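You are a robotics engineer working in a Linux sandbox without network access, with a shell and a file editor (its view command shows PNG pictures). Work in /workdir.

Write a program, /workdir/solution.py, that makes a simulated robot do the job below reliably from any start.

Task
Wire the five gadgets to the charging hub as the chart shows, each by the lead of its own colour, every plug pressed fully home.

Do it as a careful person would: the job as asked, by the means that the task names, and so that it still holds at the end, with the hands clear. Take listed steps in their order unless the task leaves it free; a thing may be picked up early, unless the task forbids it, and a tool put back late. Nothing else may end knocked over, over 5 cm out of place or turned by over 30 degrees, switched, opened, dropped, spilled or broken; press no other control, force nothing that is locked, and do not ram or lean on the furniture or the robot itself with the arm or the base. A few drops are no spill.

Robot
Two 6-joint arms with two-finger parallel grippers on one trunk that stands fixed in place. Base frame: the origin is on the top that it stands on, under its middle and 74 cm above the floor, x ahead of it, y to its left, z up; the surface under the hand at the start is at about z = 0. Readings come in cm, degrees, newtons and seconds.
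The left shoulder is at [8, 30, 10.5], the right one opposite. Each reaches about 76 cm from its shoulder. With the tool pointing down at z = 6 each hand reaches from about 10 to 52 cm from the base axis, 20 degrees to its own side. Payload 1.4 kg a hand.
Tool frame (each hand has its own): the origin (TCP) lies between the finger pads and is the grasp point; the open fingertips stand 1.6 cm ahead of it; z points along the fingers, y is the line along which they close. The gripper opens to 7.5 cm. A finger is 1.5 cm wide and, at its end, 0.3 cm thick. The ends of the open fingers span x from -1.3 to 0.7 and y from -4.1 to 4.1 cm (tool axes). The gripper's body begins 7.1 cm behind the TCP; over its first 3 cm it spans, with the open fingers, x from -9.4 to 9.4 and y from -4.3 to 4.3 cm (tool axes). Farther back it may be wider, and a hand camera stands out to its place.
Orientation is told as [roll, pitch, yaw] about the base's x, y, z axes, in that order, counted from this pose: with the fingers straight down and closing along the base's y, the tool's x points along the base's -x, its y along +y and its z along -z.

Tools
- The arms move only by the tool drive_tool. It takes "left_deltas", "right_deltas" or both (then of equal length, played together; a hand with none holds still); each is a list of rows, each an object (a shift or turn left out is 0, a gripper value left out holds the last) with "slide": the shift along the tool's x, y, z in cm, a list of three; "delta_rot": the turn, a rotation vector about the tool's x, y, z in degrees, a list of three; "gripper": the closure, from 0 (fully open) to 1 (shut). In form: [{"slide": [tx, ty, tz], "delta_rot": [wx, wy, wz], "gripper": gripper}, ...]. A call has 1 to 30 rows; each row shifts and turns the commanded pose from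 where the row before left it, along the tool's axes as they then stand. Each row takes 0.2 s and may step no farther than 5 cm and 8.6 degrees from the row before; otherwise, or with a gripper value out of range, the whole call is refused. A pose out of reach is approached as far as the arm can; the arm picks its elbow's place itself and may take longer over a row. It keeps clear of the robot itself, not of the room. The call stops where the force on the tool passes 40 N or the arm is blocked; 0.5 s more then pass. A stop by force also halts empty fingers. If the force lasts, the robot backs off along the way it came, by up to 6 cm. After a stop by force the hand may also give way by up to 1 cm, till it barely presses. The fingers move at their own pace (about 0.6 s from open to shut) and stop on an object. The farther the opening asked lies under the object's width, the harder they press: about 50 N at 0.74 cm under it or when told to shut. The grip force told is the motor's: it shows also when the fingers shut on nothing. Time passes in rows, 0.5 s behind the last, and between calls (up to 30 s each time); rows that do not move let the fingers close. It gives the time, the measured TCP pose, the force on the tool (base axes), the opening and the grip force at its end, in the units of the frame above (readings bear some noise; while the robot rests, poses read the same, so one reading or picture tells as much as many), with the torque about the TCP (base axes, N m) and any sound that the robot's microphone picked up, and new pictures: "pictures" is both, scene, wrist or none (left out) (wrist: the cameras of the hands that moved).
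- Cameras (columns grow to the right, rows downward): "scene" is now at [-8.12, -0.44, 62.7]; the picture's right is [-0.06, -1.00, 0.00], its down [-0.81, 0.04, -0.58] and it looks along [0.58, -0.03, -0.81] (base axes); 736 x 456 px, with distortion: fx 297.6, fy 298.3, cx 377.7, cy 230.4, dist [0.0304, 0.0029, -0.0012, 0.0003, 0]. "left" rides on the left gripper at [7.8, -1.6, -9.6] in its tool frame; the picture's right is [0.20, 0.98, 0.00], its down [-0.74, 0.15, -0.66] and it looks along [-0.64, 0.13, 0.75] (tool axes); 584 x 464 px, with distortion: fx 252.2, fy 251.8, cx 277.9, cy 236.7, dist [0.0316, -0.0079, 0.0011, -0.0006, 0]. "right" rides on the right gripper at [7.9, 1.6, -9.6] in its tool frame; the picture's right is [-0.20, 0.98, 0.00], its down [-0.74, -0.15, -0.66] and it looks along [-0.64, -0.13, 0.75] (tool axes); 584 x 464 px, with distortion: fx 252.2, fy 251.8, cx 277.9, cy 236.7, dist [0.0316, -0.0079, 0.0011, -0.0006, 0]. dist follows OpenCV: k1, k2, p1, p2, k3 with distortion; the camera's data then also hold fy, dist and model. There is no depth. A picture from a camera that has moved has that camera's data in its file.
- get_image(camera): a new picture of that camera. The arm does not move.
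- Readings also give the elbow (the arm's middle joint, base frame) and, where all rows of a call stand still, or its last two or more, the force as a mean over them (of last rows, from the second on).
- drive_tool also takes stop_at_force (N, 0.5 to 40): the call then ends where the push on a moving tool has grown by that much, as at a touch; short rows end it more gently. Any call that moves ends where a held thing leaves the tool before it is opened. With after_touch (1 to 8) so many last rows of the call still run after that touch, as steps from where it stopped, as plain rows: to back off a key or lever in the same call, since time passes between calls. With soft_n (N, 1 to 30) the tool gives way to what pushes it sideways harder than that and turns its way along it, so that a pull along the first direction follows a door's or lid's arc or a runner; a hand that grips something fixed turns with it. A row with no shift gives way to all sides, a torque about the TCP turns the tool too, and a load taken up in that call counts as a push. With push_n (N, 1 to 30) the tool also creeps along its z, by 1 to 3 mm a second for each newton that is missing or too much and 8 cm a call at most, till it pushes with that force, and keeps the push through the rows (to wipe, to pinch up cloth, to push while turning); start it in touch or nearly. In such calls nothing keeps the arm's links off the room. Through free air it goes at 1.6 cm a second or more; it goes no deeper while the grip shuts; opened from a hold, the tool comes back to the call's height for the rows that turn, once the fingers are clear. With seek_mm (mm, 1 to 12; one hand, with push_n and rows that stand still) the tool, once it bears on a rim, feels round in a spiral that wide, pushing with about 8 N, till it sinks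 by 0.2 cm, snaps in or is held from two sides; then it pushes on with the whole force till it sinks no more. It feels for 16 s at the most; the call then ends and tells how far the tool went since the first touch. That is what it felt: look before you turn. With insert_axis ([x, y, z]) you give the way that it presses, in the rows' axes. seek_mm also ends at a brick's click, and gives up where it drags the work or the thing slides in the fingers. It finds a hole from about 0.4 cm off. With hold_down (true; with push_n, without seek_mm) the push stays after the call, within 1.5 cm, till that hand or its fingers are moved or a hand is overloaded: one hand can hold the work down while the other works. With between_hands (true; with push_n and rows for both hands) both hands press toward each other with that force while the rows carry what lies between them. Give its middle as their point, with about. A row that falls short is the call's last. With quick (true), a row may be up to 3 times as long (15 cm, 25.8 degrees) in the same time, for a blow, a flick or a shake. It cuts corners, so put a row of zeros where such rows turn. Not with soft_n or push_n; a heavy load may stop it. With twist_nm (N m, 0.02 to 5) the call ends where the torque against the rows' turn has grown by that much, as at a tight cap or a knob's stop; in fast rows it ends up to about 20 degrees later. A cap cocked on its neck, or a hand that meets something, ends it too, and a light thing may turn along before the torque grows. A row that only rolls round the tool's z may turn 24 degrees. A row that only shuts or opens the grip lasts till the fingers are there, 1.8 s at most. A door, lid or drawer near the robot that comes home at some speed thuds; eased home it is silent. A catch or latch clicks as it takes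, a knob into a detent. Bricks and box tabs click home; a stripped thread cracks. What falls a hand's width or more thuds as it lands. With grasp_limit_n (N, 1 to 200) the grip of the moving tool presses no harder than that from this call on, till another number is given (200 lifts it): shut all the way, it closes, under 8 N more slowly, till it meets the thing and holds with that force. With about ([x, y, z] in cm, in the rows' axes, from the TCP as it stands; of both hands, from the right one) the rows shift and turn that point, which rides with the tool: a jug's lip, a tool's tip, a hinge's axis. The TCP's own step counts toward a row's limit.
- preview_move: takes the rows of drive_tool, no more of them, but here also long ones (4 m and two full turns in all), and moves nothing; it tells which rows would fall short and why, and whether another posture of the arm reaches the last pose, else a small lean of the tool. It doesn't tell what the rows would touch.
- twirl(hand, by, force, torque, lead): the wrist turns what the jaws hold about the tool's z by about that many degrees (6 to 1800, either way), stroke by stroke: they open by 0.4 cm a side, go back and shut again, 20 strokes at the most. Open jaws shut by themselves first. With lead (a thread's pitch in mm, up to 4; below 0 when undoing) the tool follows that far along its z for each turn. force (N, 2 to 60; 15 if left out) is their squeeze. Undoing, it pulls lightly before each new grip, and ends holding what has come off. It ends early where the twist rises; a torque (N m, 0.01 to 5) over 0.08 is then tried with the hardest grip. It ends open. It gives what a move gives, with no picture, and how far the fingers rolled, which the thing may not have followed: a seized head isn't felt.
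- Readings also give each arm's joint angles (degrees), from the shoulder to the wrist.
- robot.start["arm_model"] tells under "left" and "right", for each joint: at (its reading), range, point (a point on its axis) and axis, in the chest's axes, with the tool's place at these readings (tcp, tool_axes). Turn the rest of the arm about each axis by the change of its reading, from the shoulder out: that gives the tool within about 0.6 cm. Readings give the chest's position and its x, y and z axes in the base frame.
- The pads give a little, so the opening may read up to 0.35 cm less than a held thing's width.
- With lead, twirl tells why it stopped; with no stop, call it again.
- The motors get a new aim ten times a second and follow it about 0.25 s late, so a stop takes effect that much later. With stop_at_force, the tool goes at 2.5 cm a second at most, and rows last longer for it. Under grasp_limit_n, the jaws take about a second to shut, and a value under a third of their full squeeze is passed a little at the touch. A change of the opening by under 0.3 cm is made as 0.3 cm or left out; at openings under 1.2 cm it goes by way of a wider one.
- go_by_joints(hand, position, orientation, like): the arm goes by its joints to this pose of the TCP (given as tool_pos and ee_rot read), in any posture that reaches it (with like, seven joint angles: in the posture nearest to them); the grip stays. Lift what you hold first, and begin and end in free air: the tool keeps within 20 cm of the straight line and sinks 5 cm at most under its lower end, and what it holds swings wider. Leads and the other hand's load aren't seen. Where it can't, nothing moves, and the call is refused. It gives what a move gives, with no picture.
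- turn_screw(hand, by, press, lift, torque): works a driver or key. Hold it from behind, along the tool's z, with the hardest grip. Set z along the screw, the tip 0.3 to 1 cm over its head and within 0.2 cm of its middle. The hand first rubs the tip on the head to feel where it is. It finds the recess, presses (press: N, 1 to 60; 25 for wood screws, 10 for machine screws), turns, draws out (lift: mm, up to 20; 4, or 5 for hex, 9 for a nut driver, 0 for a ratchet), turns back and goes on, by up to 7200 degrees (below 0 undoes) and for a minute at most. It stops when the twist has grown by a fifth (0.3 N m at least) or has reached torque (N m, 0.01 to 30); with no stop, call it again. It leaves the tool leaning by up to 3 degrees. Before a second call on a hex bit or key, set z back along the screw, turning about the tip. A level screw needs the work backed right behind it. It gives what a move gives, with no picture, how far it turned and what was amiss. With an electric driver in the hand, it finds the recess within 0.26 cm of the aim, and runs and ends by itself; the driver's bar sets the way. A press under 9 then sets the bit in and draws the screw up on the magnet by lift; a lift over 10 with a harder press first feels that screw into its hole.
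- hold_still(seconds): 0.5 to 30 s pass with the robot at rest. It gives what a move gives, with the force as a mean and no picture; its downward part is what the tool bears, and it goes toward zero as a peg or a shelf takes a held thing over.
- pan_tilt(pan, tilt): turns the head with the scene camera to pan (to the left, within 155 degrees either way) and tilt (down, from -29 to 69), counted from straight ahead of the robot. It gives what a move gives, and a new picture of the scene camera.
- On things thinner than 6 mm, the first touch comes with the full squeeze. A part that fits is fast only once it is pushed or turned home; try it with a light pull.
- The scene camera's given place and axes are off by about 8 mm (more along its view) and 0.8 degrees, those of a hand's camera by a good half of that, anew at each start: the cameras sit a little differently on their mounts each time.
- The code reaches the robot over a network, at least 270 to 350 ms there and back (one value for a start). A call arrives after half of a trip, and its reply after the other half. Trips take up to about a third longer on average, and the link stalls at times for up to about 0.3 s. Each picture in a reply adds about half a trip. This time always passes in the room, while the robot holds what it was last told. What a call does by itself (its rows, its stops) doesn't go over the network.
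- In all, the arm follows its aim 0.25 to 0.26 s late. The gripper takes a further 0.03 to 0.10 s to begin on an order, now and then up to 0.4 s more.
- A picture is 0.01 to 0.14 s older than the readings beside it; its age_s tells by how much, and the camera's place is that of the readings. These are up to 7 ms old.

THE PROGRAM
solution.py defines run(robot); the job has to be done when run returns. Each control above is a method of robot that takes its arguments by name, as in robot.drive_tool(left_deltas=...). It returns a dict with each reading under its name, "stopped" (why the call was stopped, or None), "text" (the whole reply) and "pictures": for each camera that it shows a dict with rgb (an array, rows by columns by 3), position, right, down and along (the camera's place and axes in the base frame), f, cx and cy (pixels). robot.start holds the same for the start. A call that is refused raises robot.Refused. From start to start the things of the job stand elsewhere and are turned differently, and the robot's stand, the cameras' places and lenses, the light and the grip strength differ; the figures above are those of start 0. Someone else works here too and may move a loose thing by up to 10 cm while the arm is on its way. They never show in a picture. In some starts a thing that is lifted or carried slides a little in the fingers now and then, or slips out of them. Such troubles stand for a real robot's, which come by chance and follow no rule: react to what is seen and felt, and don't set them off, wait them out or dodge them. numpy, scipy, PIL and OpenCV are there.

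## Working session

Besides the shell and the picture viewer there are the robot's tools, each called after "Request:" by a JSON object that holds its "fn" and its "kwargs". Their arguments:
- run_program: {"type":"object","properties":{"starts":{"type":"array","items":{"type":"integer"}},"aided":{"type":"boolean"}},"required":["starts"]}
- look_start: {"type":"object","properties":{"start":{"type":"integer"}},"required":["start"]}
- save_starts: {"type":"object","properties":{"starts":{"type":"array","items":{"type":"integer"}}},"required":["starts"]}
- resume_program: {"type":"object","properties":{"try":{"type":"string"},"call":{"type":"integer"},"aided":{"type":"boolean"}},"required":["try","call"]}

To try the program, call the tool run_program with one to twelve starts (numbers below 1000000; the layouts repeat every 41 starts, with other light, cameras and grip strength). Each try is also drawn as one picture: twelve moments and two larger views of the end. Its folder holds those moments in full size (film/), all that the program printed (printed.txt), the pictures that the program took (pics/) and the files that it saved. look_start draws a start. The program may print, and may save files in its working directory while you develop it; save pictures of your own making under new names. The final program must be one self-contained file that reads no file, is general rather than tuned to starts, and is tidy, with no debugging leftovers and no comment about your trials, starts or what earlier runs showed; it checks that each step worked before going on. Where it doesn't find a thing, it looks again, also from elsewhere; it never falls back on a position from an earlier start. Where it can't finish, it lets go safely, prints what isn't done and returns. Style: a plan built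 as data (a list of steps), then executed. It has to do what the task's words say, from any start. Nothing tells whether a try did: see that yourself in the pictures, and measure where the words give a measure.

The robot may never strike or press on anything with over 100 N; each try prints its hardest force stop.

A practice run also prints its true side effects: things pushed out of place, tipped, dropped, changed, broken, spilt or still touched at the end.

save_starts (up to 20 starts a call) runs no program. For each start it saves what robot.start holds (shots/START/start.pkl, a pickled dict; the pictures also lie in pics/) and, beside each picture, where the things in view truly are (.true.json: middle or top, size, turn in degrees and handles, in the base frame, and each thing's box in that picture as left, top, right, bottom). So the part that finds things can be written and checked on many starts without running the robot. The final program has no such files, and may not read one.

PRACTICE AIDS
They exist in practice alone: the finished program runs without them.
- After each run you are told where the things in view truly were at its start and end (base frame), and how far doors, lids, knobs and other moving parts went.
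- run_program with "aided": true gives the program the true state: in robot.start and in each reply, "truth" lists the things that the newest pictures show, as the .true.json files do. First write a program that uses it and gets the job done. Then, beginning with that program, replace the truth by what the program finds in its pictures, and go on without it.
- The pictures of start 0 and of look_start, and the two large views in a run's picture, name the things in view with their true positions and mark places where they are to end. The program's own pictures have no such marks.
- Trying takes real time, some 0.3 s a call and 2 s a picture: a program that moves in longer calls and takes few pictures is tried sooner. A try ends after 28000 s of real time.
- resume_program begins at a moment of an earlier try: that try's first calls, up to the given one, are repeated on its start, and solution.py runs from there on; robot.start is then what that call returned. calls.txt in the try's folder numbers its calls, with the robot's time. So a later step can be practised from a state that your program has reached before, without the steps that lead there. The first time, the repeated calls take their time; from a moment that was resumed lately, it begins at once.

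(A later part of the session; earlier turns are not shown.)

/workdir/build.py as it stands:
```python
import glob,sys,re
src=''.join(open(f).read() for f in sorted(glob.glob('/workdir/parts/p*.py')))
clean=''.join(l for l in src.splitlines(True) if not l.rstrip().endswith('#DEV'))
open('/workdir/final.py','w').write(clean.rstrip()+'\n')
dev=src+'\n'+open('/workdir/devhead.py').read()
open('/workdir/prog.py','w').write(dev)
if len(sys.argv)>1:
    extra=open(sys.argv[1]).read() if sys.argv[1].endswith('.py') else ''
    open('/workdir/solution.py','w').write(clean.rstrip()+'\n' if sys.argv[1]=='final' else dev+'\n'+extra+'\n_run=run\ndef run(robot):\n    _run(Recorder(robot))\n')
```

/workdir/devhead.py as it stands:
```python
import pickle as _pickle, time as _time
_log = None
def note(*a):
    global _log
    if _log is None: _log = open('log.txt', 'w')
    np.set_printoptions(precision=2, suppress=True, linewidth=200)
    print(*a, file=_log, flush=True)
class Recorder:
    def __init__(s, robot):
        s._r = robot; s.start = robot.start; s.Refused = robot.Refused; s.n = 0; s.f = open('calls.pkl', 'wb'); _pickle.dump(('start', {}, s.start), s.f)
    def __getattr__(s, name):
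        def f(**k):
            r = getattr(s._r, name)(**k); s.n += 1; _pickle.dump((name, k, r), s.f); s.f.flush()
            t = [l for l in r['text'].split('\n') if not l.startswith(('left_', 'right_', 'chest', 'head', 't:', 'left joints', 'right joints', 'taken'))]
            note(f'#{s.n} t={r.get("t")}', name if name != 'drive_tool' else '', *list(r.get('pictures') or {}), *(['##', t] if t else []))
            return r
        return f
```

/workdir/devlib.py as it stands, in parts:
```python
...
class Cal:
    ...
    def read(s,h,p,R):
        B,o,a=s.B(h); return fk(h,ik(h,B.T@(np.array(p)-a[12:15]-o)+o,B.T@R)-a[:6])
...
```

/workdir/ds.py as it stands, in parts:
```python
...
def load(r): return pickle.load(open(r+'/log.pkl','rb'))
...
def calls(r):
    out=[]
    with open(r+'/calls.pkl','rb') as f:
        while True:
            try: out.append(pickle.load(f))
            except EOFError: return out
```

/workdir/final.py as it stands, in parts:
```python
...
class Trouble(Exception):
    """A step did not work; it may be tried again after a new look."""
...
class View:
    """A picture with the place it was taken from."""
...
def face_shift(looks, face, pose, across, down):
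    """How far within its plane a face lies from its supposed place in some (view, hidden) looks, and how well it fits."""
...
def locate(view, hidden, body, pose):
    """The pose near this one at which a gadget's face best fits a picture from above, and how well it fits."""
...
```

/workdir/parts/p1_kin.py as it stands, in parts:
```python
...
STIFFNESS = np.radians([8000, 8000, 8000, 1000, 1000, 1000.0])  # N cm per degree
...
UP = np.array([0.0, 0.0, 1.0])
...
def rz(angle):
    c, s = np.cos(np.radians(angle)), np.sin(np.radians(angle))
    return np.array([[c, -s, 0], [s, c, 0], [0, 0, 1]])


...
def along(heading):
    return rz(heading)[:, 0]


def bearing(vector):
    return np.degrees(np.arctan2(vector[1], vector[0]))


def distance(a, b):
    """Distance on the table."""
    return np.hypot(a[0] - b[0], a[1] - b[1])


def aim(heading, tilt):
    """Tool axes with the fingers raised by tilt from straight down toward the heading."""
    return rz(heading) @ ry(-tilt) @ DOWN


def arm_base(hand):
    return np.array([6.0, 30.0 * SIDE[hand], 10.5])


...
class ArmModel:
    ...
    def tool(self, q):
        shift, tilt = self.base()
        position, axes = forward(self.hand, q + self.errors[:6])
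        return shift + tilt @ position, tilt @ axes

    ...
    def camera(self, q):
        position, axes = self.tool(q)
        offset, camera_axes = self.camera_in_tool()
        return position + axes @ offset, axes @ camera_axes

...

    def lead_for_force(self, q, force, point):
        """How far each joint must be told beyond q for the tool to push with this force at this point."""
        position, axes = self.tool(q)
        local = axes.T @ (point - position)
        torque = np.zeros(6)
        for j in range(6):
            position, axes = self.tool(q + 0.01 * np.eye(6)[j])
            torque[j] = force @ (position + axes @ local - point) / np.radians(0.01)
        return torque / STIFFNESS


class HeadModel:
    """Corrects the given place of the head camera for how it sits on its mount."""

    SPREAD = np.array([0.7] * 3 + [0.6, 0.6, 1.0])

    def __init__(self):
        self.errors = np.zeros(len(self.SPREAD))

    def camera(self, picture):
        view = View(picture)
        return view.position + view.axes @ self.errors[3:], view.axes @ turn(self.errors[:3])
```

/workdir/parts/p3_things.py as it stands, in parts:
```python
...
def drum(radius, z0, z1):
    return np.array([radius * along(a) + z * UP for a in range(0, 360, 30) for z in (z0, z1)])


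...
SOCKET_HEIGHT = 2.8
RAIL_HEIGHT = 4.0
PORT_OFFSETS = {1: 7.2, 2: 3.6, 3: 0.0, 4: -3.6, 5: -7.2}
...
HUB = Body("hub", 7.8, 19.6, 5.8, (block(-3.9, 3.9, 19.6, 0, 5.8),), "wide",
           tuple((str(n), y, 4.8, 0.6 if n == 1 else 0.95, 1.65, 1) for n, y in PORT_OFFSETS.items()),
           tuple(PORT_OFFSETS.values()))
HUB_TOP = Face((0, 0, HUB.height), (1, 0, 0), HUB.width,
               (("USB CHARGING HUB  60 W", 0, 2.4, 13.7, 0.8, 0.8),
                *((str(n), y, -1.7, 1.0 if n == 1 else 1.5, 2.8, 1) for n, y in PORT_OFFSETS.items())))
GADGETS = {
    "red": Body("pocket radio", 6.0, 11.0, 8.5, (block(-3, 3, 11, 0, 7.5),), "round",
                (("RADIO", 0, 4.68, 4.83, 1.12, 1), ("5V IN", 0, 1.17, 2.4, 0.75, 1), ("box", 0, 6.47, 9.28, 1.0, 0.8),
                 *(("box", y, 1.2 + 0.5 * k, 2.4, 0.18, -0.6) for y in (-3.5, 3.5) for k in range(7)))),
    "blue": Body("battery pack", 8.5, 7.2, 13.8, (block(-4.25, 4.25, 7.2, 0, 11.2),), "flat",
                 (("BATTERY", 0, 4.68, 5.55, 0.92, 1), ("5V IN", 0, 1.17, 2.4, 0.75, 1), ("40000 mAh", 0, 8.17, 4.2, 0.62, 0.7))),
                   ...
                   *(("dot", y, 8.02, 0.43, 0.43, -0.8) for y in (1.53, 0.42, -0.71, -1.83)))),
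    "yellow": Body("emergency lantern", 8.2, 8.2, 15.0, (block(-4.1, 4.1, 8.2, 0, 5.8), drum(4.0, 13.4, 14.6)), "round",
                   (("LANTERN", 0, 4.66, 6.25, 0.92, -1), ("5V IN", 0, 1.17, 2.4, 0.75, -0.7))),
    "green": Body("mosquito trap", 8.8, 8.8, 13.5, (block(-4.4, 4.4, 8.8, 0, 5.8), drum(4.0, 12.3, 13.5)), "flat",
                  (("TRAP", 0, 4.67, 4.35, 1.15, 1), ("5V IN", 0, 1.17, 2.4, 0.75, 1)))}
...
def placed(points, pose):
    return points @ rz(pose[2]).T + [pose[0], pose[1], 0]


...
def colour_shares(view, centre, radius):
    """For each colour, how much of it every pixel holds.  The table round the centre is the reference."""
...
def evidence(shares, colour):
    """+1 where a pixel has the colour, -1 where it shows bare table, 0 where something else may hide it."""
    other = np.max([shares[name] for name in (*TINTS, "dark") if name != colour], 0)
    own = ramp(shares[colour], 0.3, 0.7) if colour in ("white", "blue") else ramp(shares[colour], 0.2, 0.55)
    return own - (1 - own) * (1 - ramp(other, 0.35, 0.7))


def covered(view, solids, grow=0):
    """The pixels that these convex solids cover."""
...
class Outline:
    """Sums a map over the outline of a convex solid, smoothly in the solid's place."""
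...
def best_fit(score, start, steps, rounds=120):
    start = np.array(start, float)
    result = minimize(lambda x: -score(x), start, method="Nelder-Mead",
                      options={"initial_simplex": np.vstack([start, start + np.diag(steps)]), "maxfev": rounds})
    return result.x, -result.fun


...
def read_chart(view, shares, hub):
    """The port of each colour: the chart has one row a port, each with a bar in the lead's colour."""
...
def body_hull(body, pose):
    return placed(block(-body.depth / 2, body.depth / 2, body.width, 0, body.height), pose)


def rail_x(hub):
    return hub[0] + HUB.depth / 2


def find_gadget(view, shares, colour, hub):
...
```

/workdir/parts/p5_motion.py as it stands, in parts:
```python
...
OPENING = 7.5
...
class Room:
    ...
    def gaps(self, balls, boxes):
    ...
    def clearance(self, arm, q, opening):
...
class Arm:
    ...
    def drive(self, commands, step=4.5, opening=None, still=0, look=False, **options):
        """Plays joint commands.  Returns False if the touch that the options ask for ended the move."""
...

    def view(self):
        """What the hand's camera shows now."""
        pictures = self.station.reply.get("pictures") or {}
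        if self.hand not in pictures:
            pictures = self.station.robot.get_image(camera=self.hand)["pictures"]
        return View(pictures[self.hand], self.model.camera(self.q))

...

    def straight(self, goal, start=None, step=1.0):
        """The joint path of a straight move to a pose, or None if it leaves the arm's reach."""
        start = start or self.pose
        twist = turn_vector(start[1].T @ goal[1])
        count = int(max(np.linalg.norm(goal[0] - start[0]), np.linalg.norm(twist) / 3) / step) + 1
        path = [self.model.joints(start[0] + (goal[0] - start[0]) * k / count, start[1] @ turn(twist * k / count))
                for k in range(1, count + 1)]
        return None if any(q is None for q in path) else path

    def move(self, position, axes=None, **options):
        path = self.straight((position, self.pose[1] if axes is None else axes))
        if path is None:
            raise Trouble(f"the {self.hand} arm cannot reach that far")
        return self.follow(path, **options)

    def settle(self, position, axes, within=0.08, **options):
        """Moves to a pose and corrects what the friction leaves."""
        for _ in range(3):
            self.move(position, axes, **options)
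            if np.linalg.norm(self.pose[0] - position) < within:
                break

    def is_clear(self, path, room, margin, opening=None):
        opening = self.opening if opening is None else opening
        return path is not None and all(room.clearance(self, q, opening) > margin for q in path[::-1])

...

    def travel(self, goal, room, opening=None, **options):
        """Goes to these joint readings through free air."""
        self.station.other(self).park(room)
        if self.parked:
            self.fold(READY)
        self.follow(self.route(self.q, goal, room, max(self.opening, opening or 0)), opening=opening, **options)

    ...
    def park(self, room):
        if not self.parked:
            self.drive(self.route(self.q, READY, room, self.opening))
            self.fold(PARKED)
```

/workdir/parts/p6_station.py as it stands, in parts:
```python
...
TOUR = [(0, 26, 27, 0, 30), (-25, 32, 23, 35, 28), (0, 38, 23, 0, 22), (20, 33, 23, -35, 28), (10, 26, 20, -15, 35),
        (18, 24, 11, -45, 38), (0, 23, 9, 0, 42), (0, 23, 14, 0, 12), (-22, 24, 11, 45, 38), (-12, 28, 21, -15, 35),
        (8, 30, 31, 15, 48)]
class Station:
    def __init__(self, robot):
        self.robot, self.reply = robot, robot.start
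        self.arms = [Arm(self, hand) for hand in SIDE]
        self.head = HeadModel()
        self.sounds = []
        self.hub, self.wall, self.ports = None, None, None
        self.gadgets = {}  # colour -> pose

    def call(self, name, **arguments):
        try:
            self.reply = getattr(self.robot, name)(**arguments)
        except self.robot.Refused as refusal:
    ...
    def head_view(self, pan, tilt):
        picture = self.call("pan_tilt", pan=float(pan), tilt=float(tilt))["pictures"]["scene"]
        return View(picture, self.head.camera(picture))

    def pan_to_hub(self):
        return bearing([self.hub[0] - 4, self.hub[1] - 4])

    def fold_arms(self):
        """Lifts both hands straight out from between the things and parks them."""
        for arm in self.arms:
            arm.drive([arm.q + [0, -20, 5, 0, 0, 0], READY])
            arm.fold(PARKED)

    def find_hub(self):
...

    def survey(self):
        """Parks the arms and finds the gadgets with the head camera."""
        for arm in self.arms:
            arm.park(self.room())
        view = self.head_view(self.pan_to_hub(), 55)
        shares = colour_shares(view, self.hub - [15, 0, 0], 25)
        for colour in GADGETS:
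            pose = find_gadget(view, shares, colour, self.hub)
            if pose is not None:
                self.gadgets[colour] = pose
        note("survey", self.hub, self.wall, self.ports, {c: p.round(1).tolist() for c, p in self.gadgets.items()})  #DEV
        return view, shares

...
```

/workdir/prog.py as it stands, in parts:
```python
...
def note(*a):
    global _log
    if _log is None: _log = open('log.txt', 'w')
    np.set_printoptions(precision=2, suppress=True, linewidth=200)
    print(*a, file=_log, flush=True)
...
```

View /workdir/v/a.png

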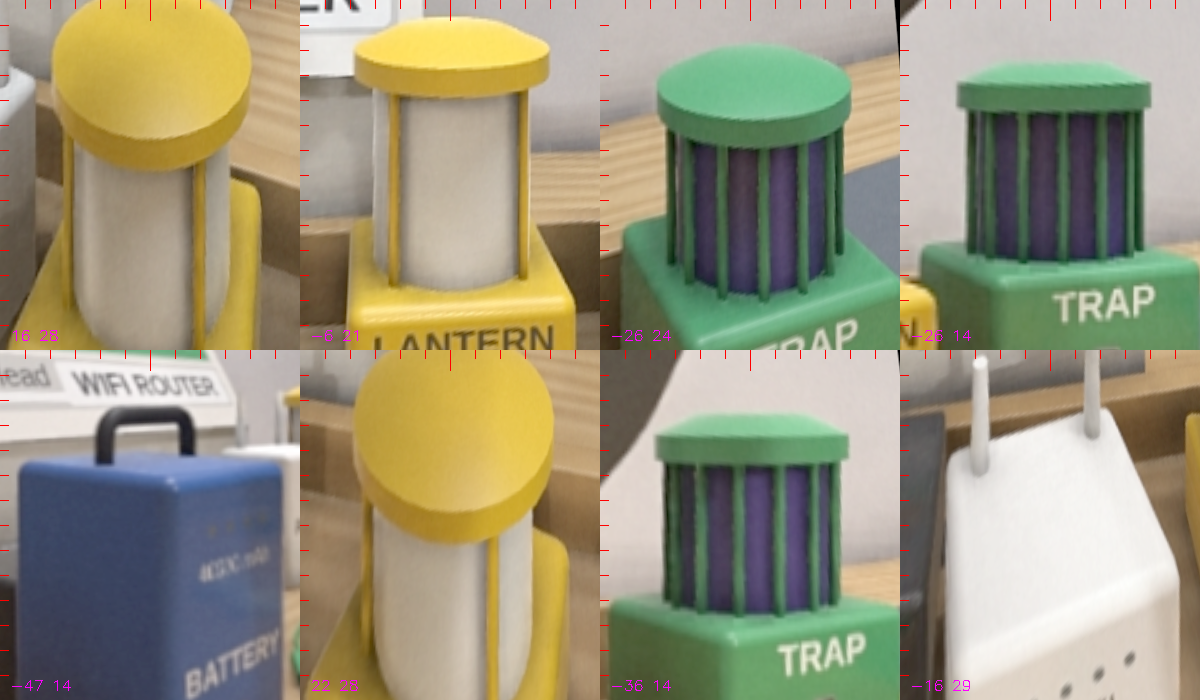

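```bash
cd /workdir && python3 - <<'EOF'
p='/workdir/parts/p3_things.py'; s=open(p).read()
s=s.replace("drum(4.0, 13.4, 14.6)","drum(3.9, 13.2, 14.4)").replace("drum(4.0, 12.3, 13.5)","drum(3.9, 11.7, 12.9)")
open(p,'w').write(s)

p='/workdir/parts/p5_motion.py'; s=open(p).read()
a=s.index('    def view(self):'); b=s.index('    def straight(')
s=s[:a]+'''    def grip(self, opening):
        self.drive([], opening=opening)

    def look(self):
        """What the hand's camera shows now, and the pixels that the hand itself hides."""
        pictures = self.station.reply.get("pictures") or {}
        if self.hand not in pictures:
            pictures = self.station.robot.get_image(camera=self.hand)["pictures"]
        view = View(pictures[self.hand], self.model.camera(self.q))
        return view, covered(view, self.solids(self.q, self.opening)[:3], 3)

    def follow(self, path, push=None, **options):
        """Goes along a path of joint readings, with the lead that each joint's way of moving needs.

        The push is a force that the tool is to exert meanwhile, and the point of the tool where it acts.
        """
        commands, last, way = [], self.q, np.zeros(6)
        for q in path:
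            way = np.where(abs(q - last) > 0.06, np.sign(q - last), way)
            last = np.where(abs(q - last) > 0.06, q, last)
            commands.append(q + self.lead[1] * (1 + way) / 2 + self.lead[-1] * (1 - way) / 2
                            + (self.model.lead_for_force(q, *push) if push else 0))
        arrived = self.drive(commands, **options)
        if arrived and not push:
            surprise = np.clip(path[-1] - self.q, -0.6, 0.6)
            for sign in (1, -1):
                self.lead[sign] = np.clip(self.lead[sign] + surprise * np.where(way == sign, 0.7, 0.3), -2.5, 2.5)
        return arrived

    def exerted(self, direction, point):
        """The force along a direction that the joints' lag behind their command stands for."""
        unit = self.model.lead_for_force(self.q, direction, point)
        return (self.told - self.q - (self.lead[1] + self.lead[-1]) / 2) @ unit / (unit @ unit)

'''+s[b:]
a=s.index('    def travel(')
s=s[:a]+'''    def level_route(self, start, goal, room, opening, rises):
        """A path of straight moves that keeps what the hand holds level and low, or None."""
        ends = [self.model.joints(*pose) for pose in (start, goal)]
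        if any(q is None for q in ends):
            return None
        margin = min(0.6, *(room.clearance(self, q, opening) - 0.15 for q in ends))
        asides = [np.array([x, y, 0.0]) for x, y in ((0, 0), (-4, 0), (-9, 0), (-15, 0), (7, 0), (0, 7), (0, -7))]
        ways = [[start, (start[0] + a + rise * UP, start[1]), (goal[0] + b + rise * UP, goal[1]), goal]
                for rise in rises for a in asides for b in asides[:4]]
        for stops in sorted(ways, key=lambda way: sum(np.linalg.norm(b[0] - a[0]) for a, b in zip(way, way[1:]))):
            legs = [self.straight(b, a) for a, b in zip(stops, stops[1:])]
            if all(self.is_clear(leg, room, margin, opening) for leg in legs):
                return sum(legs, [])
        return None

    def reaches(self, poses, room, margin, opening):
        joints = [self.model.joints(*pose) for pose in poses]
        return all(q is not None for q in joints) and self.is_clear(joints, room, margin, opening)

'''+s[a:]
open(p,'w').write(s)

p='/workdir/parts/p1_kin.py'; s=open(p).read()
a=s.index('    def lead_for_force('); b=s.index('class HeadModel')
s=s[:a]+'''    def lead_for_force(self, q, force, point):
        """How far each joint must be told beyond q to push with this force at this point of the tool."""
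        poses = [self.tool(q + nudge) for nudge in np.vstack([np.zeros(6), 0.01 * np.eye(6)])]
        places = np.array([position + axes @ point for position, axes in poses])
        return (places[1:] - places[0]) @ force / np.radians(0.01) / STIFFNESS


'''+s[b:]
open(p,'w').write(s)

p='/workdir/parts/p6_station.py'; s=open(p).read()
s=s.replace('''        self.gadgets = {}  # colour -> pose
''','''        self.gadgets = {}  # colour -> pose
        self.measured = set()  # the gadgets whose pose was read off their lettering
        self.plugged = set()  # (colour, end), where the end is "hub" or "gadget"
        self.scene = None
''')
a=s.index('    def survey(self):')
s=s[:a]+'''    def look_round(self, swing=0, tilt=55):
        """A head view, the pixels that the robot hides in it, and its colours."""
        view = self.head_view(self.pan_to_hub() + swing, tilt)
        robot = [drum(4.5, 0, 25), *(solid for arm in self.arms for solid in arm.solids(arm.q, arm.opening))]
        return view, covered(view, robot, 1), colour_shares(view, self.hub - [15, 0, 0], 25)

    def survey(self):
        """Parks the arms and finds the gadgets with the head camera."""
        for arm in self.arms:
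            arm.park(self.room())
        for swing, tilt in ((0, 55), (-20, 48), (20, 48)):
            self.scene = view, hidden, shares = self.look_round(swing, tilt)
            found = {colour: find_gadget(view, shares, colour, self.hub) for colour in GADGETS}
            if all(pose is not None for pose in found.values()):
                break
        self.gadgets.update({colour: pose for colour, pose in found.items() if pose is not None})
        self.measured = set()
        for colour, pose in self.gadgets.items():
            nearer = [placed(solid, place) for other, place in self.gadgets.items() if place[0] < pose[0] - 4
                      for solid in GADGETS[other].solids]
            pose, fit = locate(view, hidden | covered(view, nearer), GADGETS[colour], pose)
            note("  gadget", colour, pose, round(fit, 2), self.gadgets[colour] - pose)  #DEV
            if fit > 0.45:
                self.gadgets[colour] = pose
                self.measured.add(colour)

    def calibrate(self):
        """Shows each hand's camera the scene from many postures and fits the arms' errors to the pictures."""
        self.survey()
        room = self.room(grow=2.5, floor=2.5)
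        pictures = [self.head_view(self.pan_to_hub() + swing, tilt).picture for swing, tilt in ((-20, 57), (0, 35), (15, 55))]
        shots = [(self.head, picture, picture) for picture in pictures]
        for arm in self.arms:
            toward = np.clip(bearing(self.hub - arm_base(arm.hand)), -48, 48)
            for swing, reach, height, heading, tilt in TOUR:
                place = arm_base(arm.hand) * [1, 1, 0] + reach * along(toward + swing)
                goals = [arm.model.joints(place + (height + rise) * UP, aim(toward + swing + heading, tilt))
                         for rise in (0, 5, 10)]
                goals = [q for q in goals if q is not None and room.clearance(arm, q, OPENING) > 1.5]
                if goals:
                    arm.travel(goals[0], room, look=True)
                    shots.append((arm.model, arm.q, arm.look()[0].picture))
            arm.park(room)
        agreeing = calibrate(shots)
        note("calibrated", agreeing, *(m.errors for m in (self.head, *(a.model for a in self.arms))))  #DEV
        for arm in self.arms:
            if sum(count > 40 for count, shot in zip(agreeing, shots) if shot[0] is arm.model) < 5:
                raise Trouble(f"too few pictures of the {arm.hand} hand agree")
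        views = [View(picture, model.camera(at)) for model, at, picture in shots]
        looks = [(view, np.zeros(view.rgb.shape[:2], bool)) for view in views if view.position[2] > 22]
        shift, fit = face_shift(looks, HUB_TOP, self.hub, 6, 4)
        note("hub", self.hub + shift, shift, fit)  #DEV
        if fit < 0.25:
            raise Trouble("the hub's lettering cannot be made out")
        self.hub, self.wall = self.hub + shift, self.wall + shift[1]

    def socket(self, colour, end):
        """The body that takes this end of a lead, its pose, and the socket's place."""
        if end == "hub":
            body, pose, offset = HUB, self.hub, PORT_OFFSETS[self.ports[colour]]
        else:
            body, pose, offset = GADGETS[colour], self.gadgets[colour], 0
        return body, pose, placed(np.array([-body.depth / 2, offset, SOCKET_HEIGHT]), pose)
'''
open(p,'w').write(s)
EOF
cat > parts/p7_gadgets.py <<'EOF'


# ---------------------------------------------------------------- standing the gadgets against the rail

# From the hub outward on either side: each gadget, and how far from the hub's middle it may stand.
ROWS = {1: (("blue", 20.0), ("red", 30.5)), -1: (("white", 21.0), ("yellow", 30.5), ("green", 40.5))}
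# How each is taken: the height of the TCP, the thickness between the fingers, and whether from above.
HOLDS = {"red": (6.4, 6.0, True), "blue": (13.3, 0.7, True), "white": (8.9, 6.5, True),
         "yellow": (7.4, 6.2, False), "green": (7.4, 6.6, False)}
LIFT = 1.8
PUSH_TILT = 45
FINGER_FRONT = np.array([-1.3, 0, 1.6])
FINGER_HEEL = np.array([0.7, 0, 1.6])


def slots(station):
    """A place at the rail for each gadget: within its lead's reach and as near as can be to where it stands."""
    places = {}
    for side, row in ROWS.items():
        edge = HUB.width / 2 + 1.2
        for colour, farthest in row:
            body = GADGETS[colour]
            out = np.clip(side * (station.gadgets[colour][1] - station.hub[1]), edge + 0.7 + body.width / 2, farthest)
            places[colour] = np.array([rail_x(station.hub) - body.depth / 2, station.hub[1] + side * out, 0])
            edge = out + body.width / 2
    return places


def stands_at(pose, slot):
    return abs(pose[0] - slot[0]) < 0.4 and abs(pose[1] - slot[1]) < 0.7 and abs(pose[2]) < 2.5


def outline_points(body, pose, heights=(0, 5.8)):
    corners = body_hull(body, pose)[[0, 2, 6, 4]]
    return np.vstack([np.linspace(a, b, 5, endpoint=False) + z * UP
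                      for a, b in zip(corners, np.roll(corners, -1, 0)) for z in heights])


def room_for(station, colour, pose):
    """The gap that a gadget would have to the other gadgets and the hub at this pose."""
    points = outline_points(GADGETS[colour], pose)
    room = station.room(without=[colour])
    return room.gaps(np.c_[points, np.zeros(len(points))], room.boxes[:1] + room.boxes[2:]).min()


def tool_at(pose, hold, rise=0.0):
    """The tool's pose for a hold, which is given in the frame of a thing at this pose."""
    return placed(hold[0], pose) + rise * UP, rz(pose[2]) @ hold[1]


def drawn_back(pose, by):
    return pose[0] - by * pose[1][:, 2], pose[1]


def gadget_holds(colour):
    height, _, from_above = HOLDS[colour]
    if from_above:
        return [(height * UP - 0.015 * tilt * along(heading), aim(heading, tilt))
                for tilt in (0, 15, 30, 42) for heading in (90, -90)]
    return [(height * UP - along(heading), aim(heading, 65))
            for heading in (0, 15, -15, 30, -30, 45, -45, 60, -60, 75, -75, 90, -90)]


def plan_carry(station, colour, goal):
    """An arm and a hold with which a gadget can be carried to this pose, or None."""
    pose, body = station.gadgets[colour], GADGETS[colour]
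    room = station.room(without=[colour])
    for hold, arm in itertools.product(gadget_holds(colour), station.arms):
        ends = [tool_at(place, hold) for place in (pose, goal)]
        if arm.reaches([drawn_back(end, by) for end in ends for by in (0, 3, 6, 9)], room, 0.3, OPENING):
            points = (outline_points(body, (0, 0, 0), (0, 5.8, min(body.height, 12))) - hold[0]) @ hold[1]
            loaded = replace(room, load=tuple(np.c_[points, np.zeros(len(points))]))
            path = arm.level_route(tool_at(pose, hold, LIFT), tool_at(goal, hold, LIFT), loaded, HOLDS[colour][1],
                                   (0, RAIL_HEIGHT))
            if path:
                return arm, hold, path
    return None


def check_gadget(arm, colour, pose):
    """Makes sure with the hand's camera that a gadget still stands there; gives its place as seen."""
    view, hidden = arm.look()
    values = evidence(colour_shares(view, pose, 20), colour) * ~hidden
    outline, solids = Outline(view, values), GADGETS[colour].solids
    place, total = best_fit(lambda p: sum(outline.total(placed(solid, (*p, pose[2]))) for solid in solids), pose[:2], (0.7, 0.7))
    seen = (covered(view, [placed(solid, pose) for solid in solids]) & ~hidden).sum()
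    note("check_gadget", colour, place - pose[:2], round(total / seen, 2))  #DEV
    if total < 0.3 * seen or distance(place, pose) > 2.0:
        raise Trouble(f"the {GADGETS[colour].name} is no longer where it was")
    return np.array([*place, pose[2]])


def carry_gadget(station, colour, goal, arm, hold, path):
    pose, thickness = station.gadgets[colour], HOLDS[colour][1]
    opening = min(OPENING, thickness + 3)
    taken = tool_at(pose, hold)
    arm.travel(arm.model.joints(*drawn_back(taken, 9)), station.room(), opening=opening, look=True)
    seen = check_gadget(arm, colour, pose)
    if colour not in station.measured:
        across = taken[1][:, 1]
        taken = taken[0] + across * ((seen - pose) @ across), taken[1]
    arm.settle(*drawn_back(taken, 5), within=0.15)
    arm.move(*taken, step=1.0)
    arm.grip(0)
    if abs(arm.opening - thickness) > 0.7:
        raise Trouble(f"the {GADGETS[colour].name} was missed")
    middle = (5 * UP - hold[0]) @ hold[1]
    weight = 2.0
    for _ in range(3):
        arm.move(taken[0] + LIFT * UP, taken[1], push=(weight * UP, middle), step=1.0)
        weight = np.clip(arm.exerted(UP, middle), 0, 14)
        note("weight", weight, arm.pose[0] - taken[0])  #DEV
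    arm.follow(path, push=(weight * UP, middle), step=1.5)
    if arm.opening < thickness - 0.8:
        raise Trouble(f"the {GADGETS[colour].name} has slipped")
    put = tool_at(goal, hold)
    arm.move(*put, push=(0 * UP, middle), step=0.6)
    arm.grip(opening)
    station.gadgets[colour] = goal
    arm.move(*drawn_back(put, 9), step=2.5)


def pushing_pose(x, y, rise=0.0):
    """The tool's pose with the front of its fingertips at this place."""
    axes = aim(0, PUSH_TILT)
    return np.array([x, y, 3.0 + rise]) - axes @ FINGER_FRONT, axes


def plan_push(station, colour, slot):
    """An arm that can push a gadget straight back into its slot, and the x to begin at, or None."""
    pose, body = station.gadgets[colour], GADGETS[colour]
    if abs(pose[1] - slot[1]) > 0.7 or abs(pose[2]) > 18 or pose[0] > slot[0] + 1:
        return None
    if min(room_for(station, colour, place) for place in np.linspace(pose, slot, 6)) < -0.3:
        return None
    start, end = body_hull(body, pose)[:, 0].min() - 2, slot[0] - body.depth / 2
    poses = [pushing_pose(start - 1, slot[1], 5), *(pushing_pose(x, slot[1]) for x in np.linspace(start, end, 4))]
    for arm in sorted(station.arms, key=lambda arm: distance(arm_base(arm.hand), slot)):
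        if arm.reaches(poses, station.room(without=[colour]), 0.1, 4.5):
            return arm, start
    return None


def push_gadget(station, colour, slot, arm, start):
    """Pushes a gadget with two fingertips till its back lies flat against the rail."""
    body = GADGETS[colour]
    above = pushing_pose(start - 1, slot[1], 5)
    arm.travel(arm.model.joints(*above), station.room(), opening=min(body.width - 2.6, 6.5), look=True)
    check_gadget(arm, colour, station.gadgets[colour])
    arm.move(*pushing_pose(start, slot[1]))
    end = pushing_pose(slot[0] - body.depth / 2, slot[1])
    arm.move(*end, push=(0 * UP, FINGER_FRONT), step=0.8)
    arm.move(*end, push=(9 * along(0), FINGER_FRONT), still=2)
    note("pushed", arm.pose[0] - end[0], arm.exerted(along(0), FINGER_FRONT))  #DEV
    station.gadgets[colour] = slot
    arm.follow(arm.straight(pushing_pose(slot[0] - body.depth / 2 - 4, slot[1], 1))
               + [arm.model.joints(*pushing_pose(slot[0] - body.depth / 2 - 5, slot[1], 4))])


def move_one_gadget(station, places):
    """Does the simplest move that brings a gadget nearer to its slot.  Gives False if there is none."""
    waiting = [colour for colour in places if not stands_at(station.gadgets[colour], places[colour])]
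    for colour in waiting:
        plan = plan_push(station, colour, places[colour])
        if plan:
            note("PUSH", colour, station.gadgets[colour], places[colour], plan[0].hand)  #DEV
            push_gadget(station, colour, places[colour], *plan)
            return True
    goals = [(colour, places[colour] - [gap, 0, 0]) for gap in (1.0, 4.0) for colour in waiting]
    goals += [(colour, places[colour] - [gap, 0, 0]) for gap in (11.0, 15.0) for colour in waiting]
    for colour, goal in goals:
        pose = station.gadgets[colour]
        if room_for(station, colour, goal) > 0.2 and (abs(pose[1] - goal[1]) > 0.7 or abs(pose[2]) > 18 or pose[0] > goal[0] + 5):
            plan = plan_carry(station, colour, goal)
            if plan:
                note("CARRY", colour, pose, goal, plan[0].hand, plan[1][0], plan[1][1][:, 2], len(plan[2]))  #DEV
                carry_gadget(station, colour, goal, *plan)
                return True
    return False


def stand_gadgets(station):
    """Stands every gadget square against the rail, so that the rail takes the push of its plug."""
    for _ in range(4):
        station.survey()
        if len(station.gadgets) < len(GADGETS):
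            raise Trouble("a gadget is nowhere to be seen")
        places = slots(station)
        note("slots", places)  #DEV
        if all(stands_at(station.gadgets[colour], place) for colour, place in places.items()):
            return
        for _ in range(12):
            if not move_one_gadget(station, places):
                break
    raise Trouble("the gadgets do not stand against the rail")
EOF
cat > parts/p9_run.py <<'EOF'


def run(robot):
    station = Station(robot)
    station.fold_arms()
    station.find_hub()
    station.read_chart()
    station.calibrate()
    try:
        stand_gadgets(station)
    except Trouble as trouble:
        print(trouble)
EOF
rm parts/p8_run.py; python3 build.py dev && python3 -c "import prog"
```

```text
(no output)
```

```bash
cd /workdir && cat >> devhead.py <<'EOF'
_PLAIN = ('hub', 'wall', 'ports', 'gadgets', 'measured', 'plugged', 'sounds')
def snap(st):
    if not isinstance(st.robot, Recorder): return
    d = {k: getattr(st, k) for k in _PLAIN if hasattr(st, k)}; d['head'] = st.head.errors
    d['arms'] = [dict(errors=a.model.errors, mount=a.model.mount, told=a.told, lead=a.lead, parked=a.parked) for a in st.arms]
    _pickle.dump(d, open(f'state{st.robot.n}.pkl', 'wb')); note('SNAP', st.robot.n)
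def restore(st, path):
    d = _pickle.load(open(path, 'rb'))
    for k in _PLAIN:
        if k in d: setattr(st, k, d[k])
    st.head.errors = d['head']
    for a, e in zip(st.arms, d['arms']):
        a.model.errors, a.model.mount, a.told, a.lead, a.parked = e['errors'], e['mount'], e['told'], e['lead'], e['parked']
    if isinstance(st.robot, Recorder): st.robot.n = int(re.findall(r'state(\d+)', path)[0])
    return st
def resumed(robot, path):
    st = Station.__new__(Station); s0 = robot.start
    first = _pickle.load(open('/workdir/runs/011_start54/calls.pkl', 'rb'))[2]
    class R: start = dict(s0, pictures=first['pictures'])
    Station.__init__(st, R); st.robot = robot; st.reply = s0
    return restore(st, path)
EOF
python3 - <<'EOF'
p='/workdir/parts/p6_station.py'; s=open(p).read()
s=s.replace('''            arm.park(self.room())
        for swing''','''            arm.park(self.room())
        snap(self)  #DEV
        for swing''')
open(p,'w').write(s)
EOF
python3 build.py dev && python3 -c "import prog"
```

```text
(no output)
```

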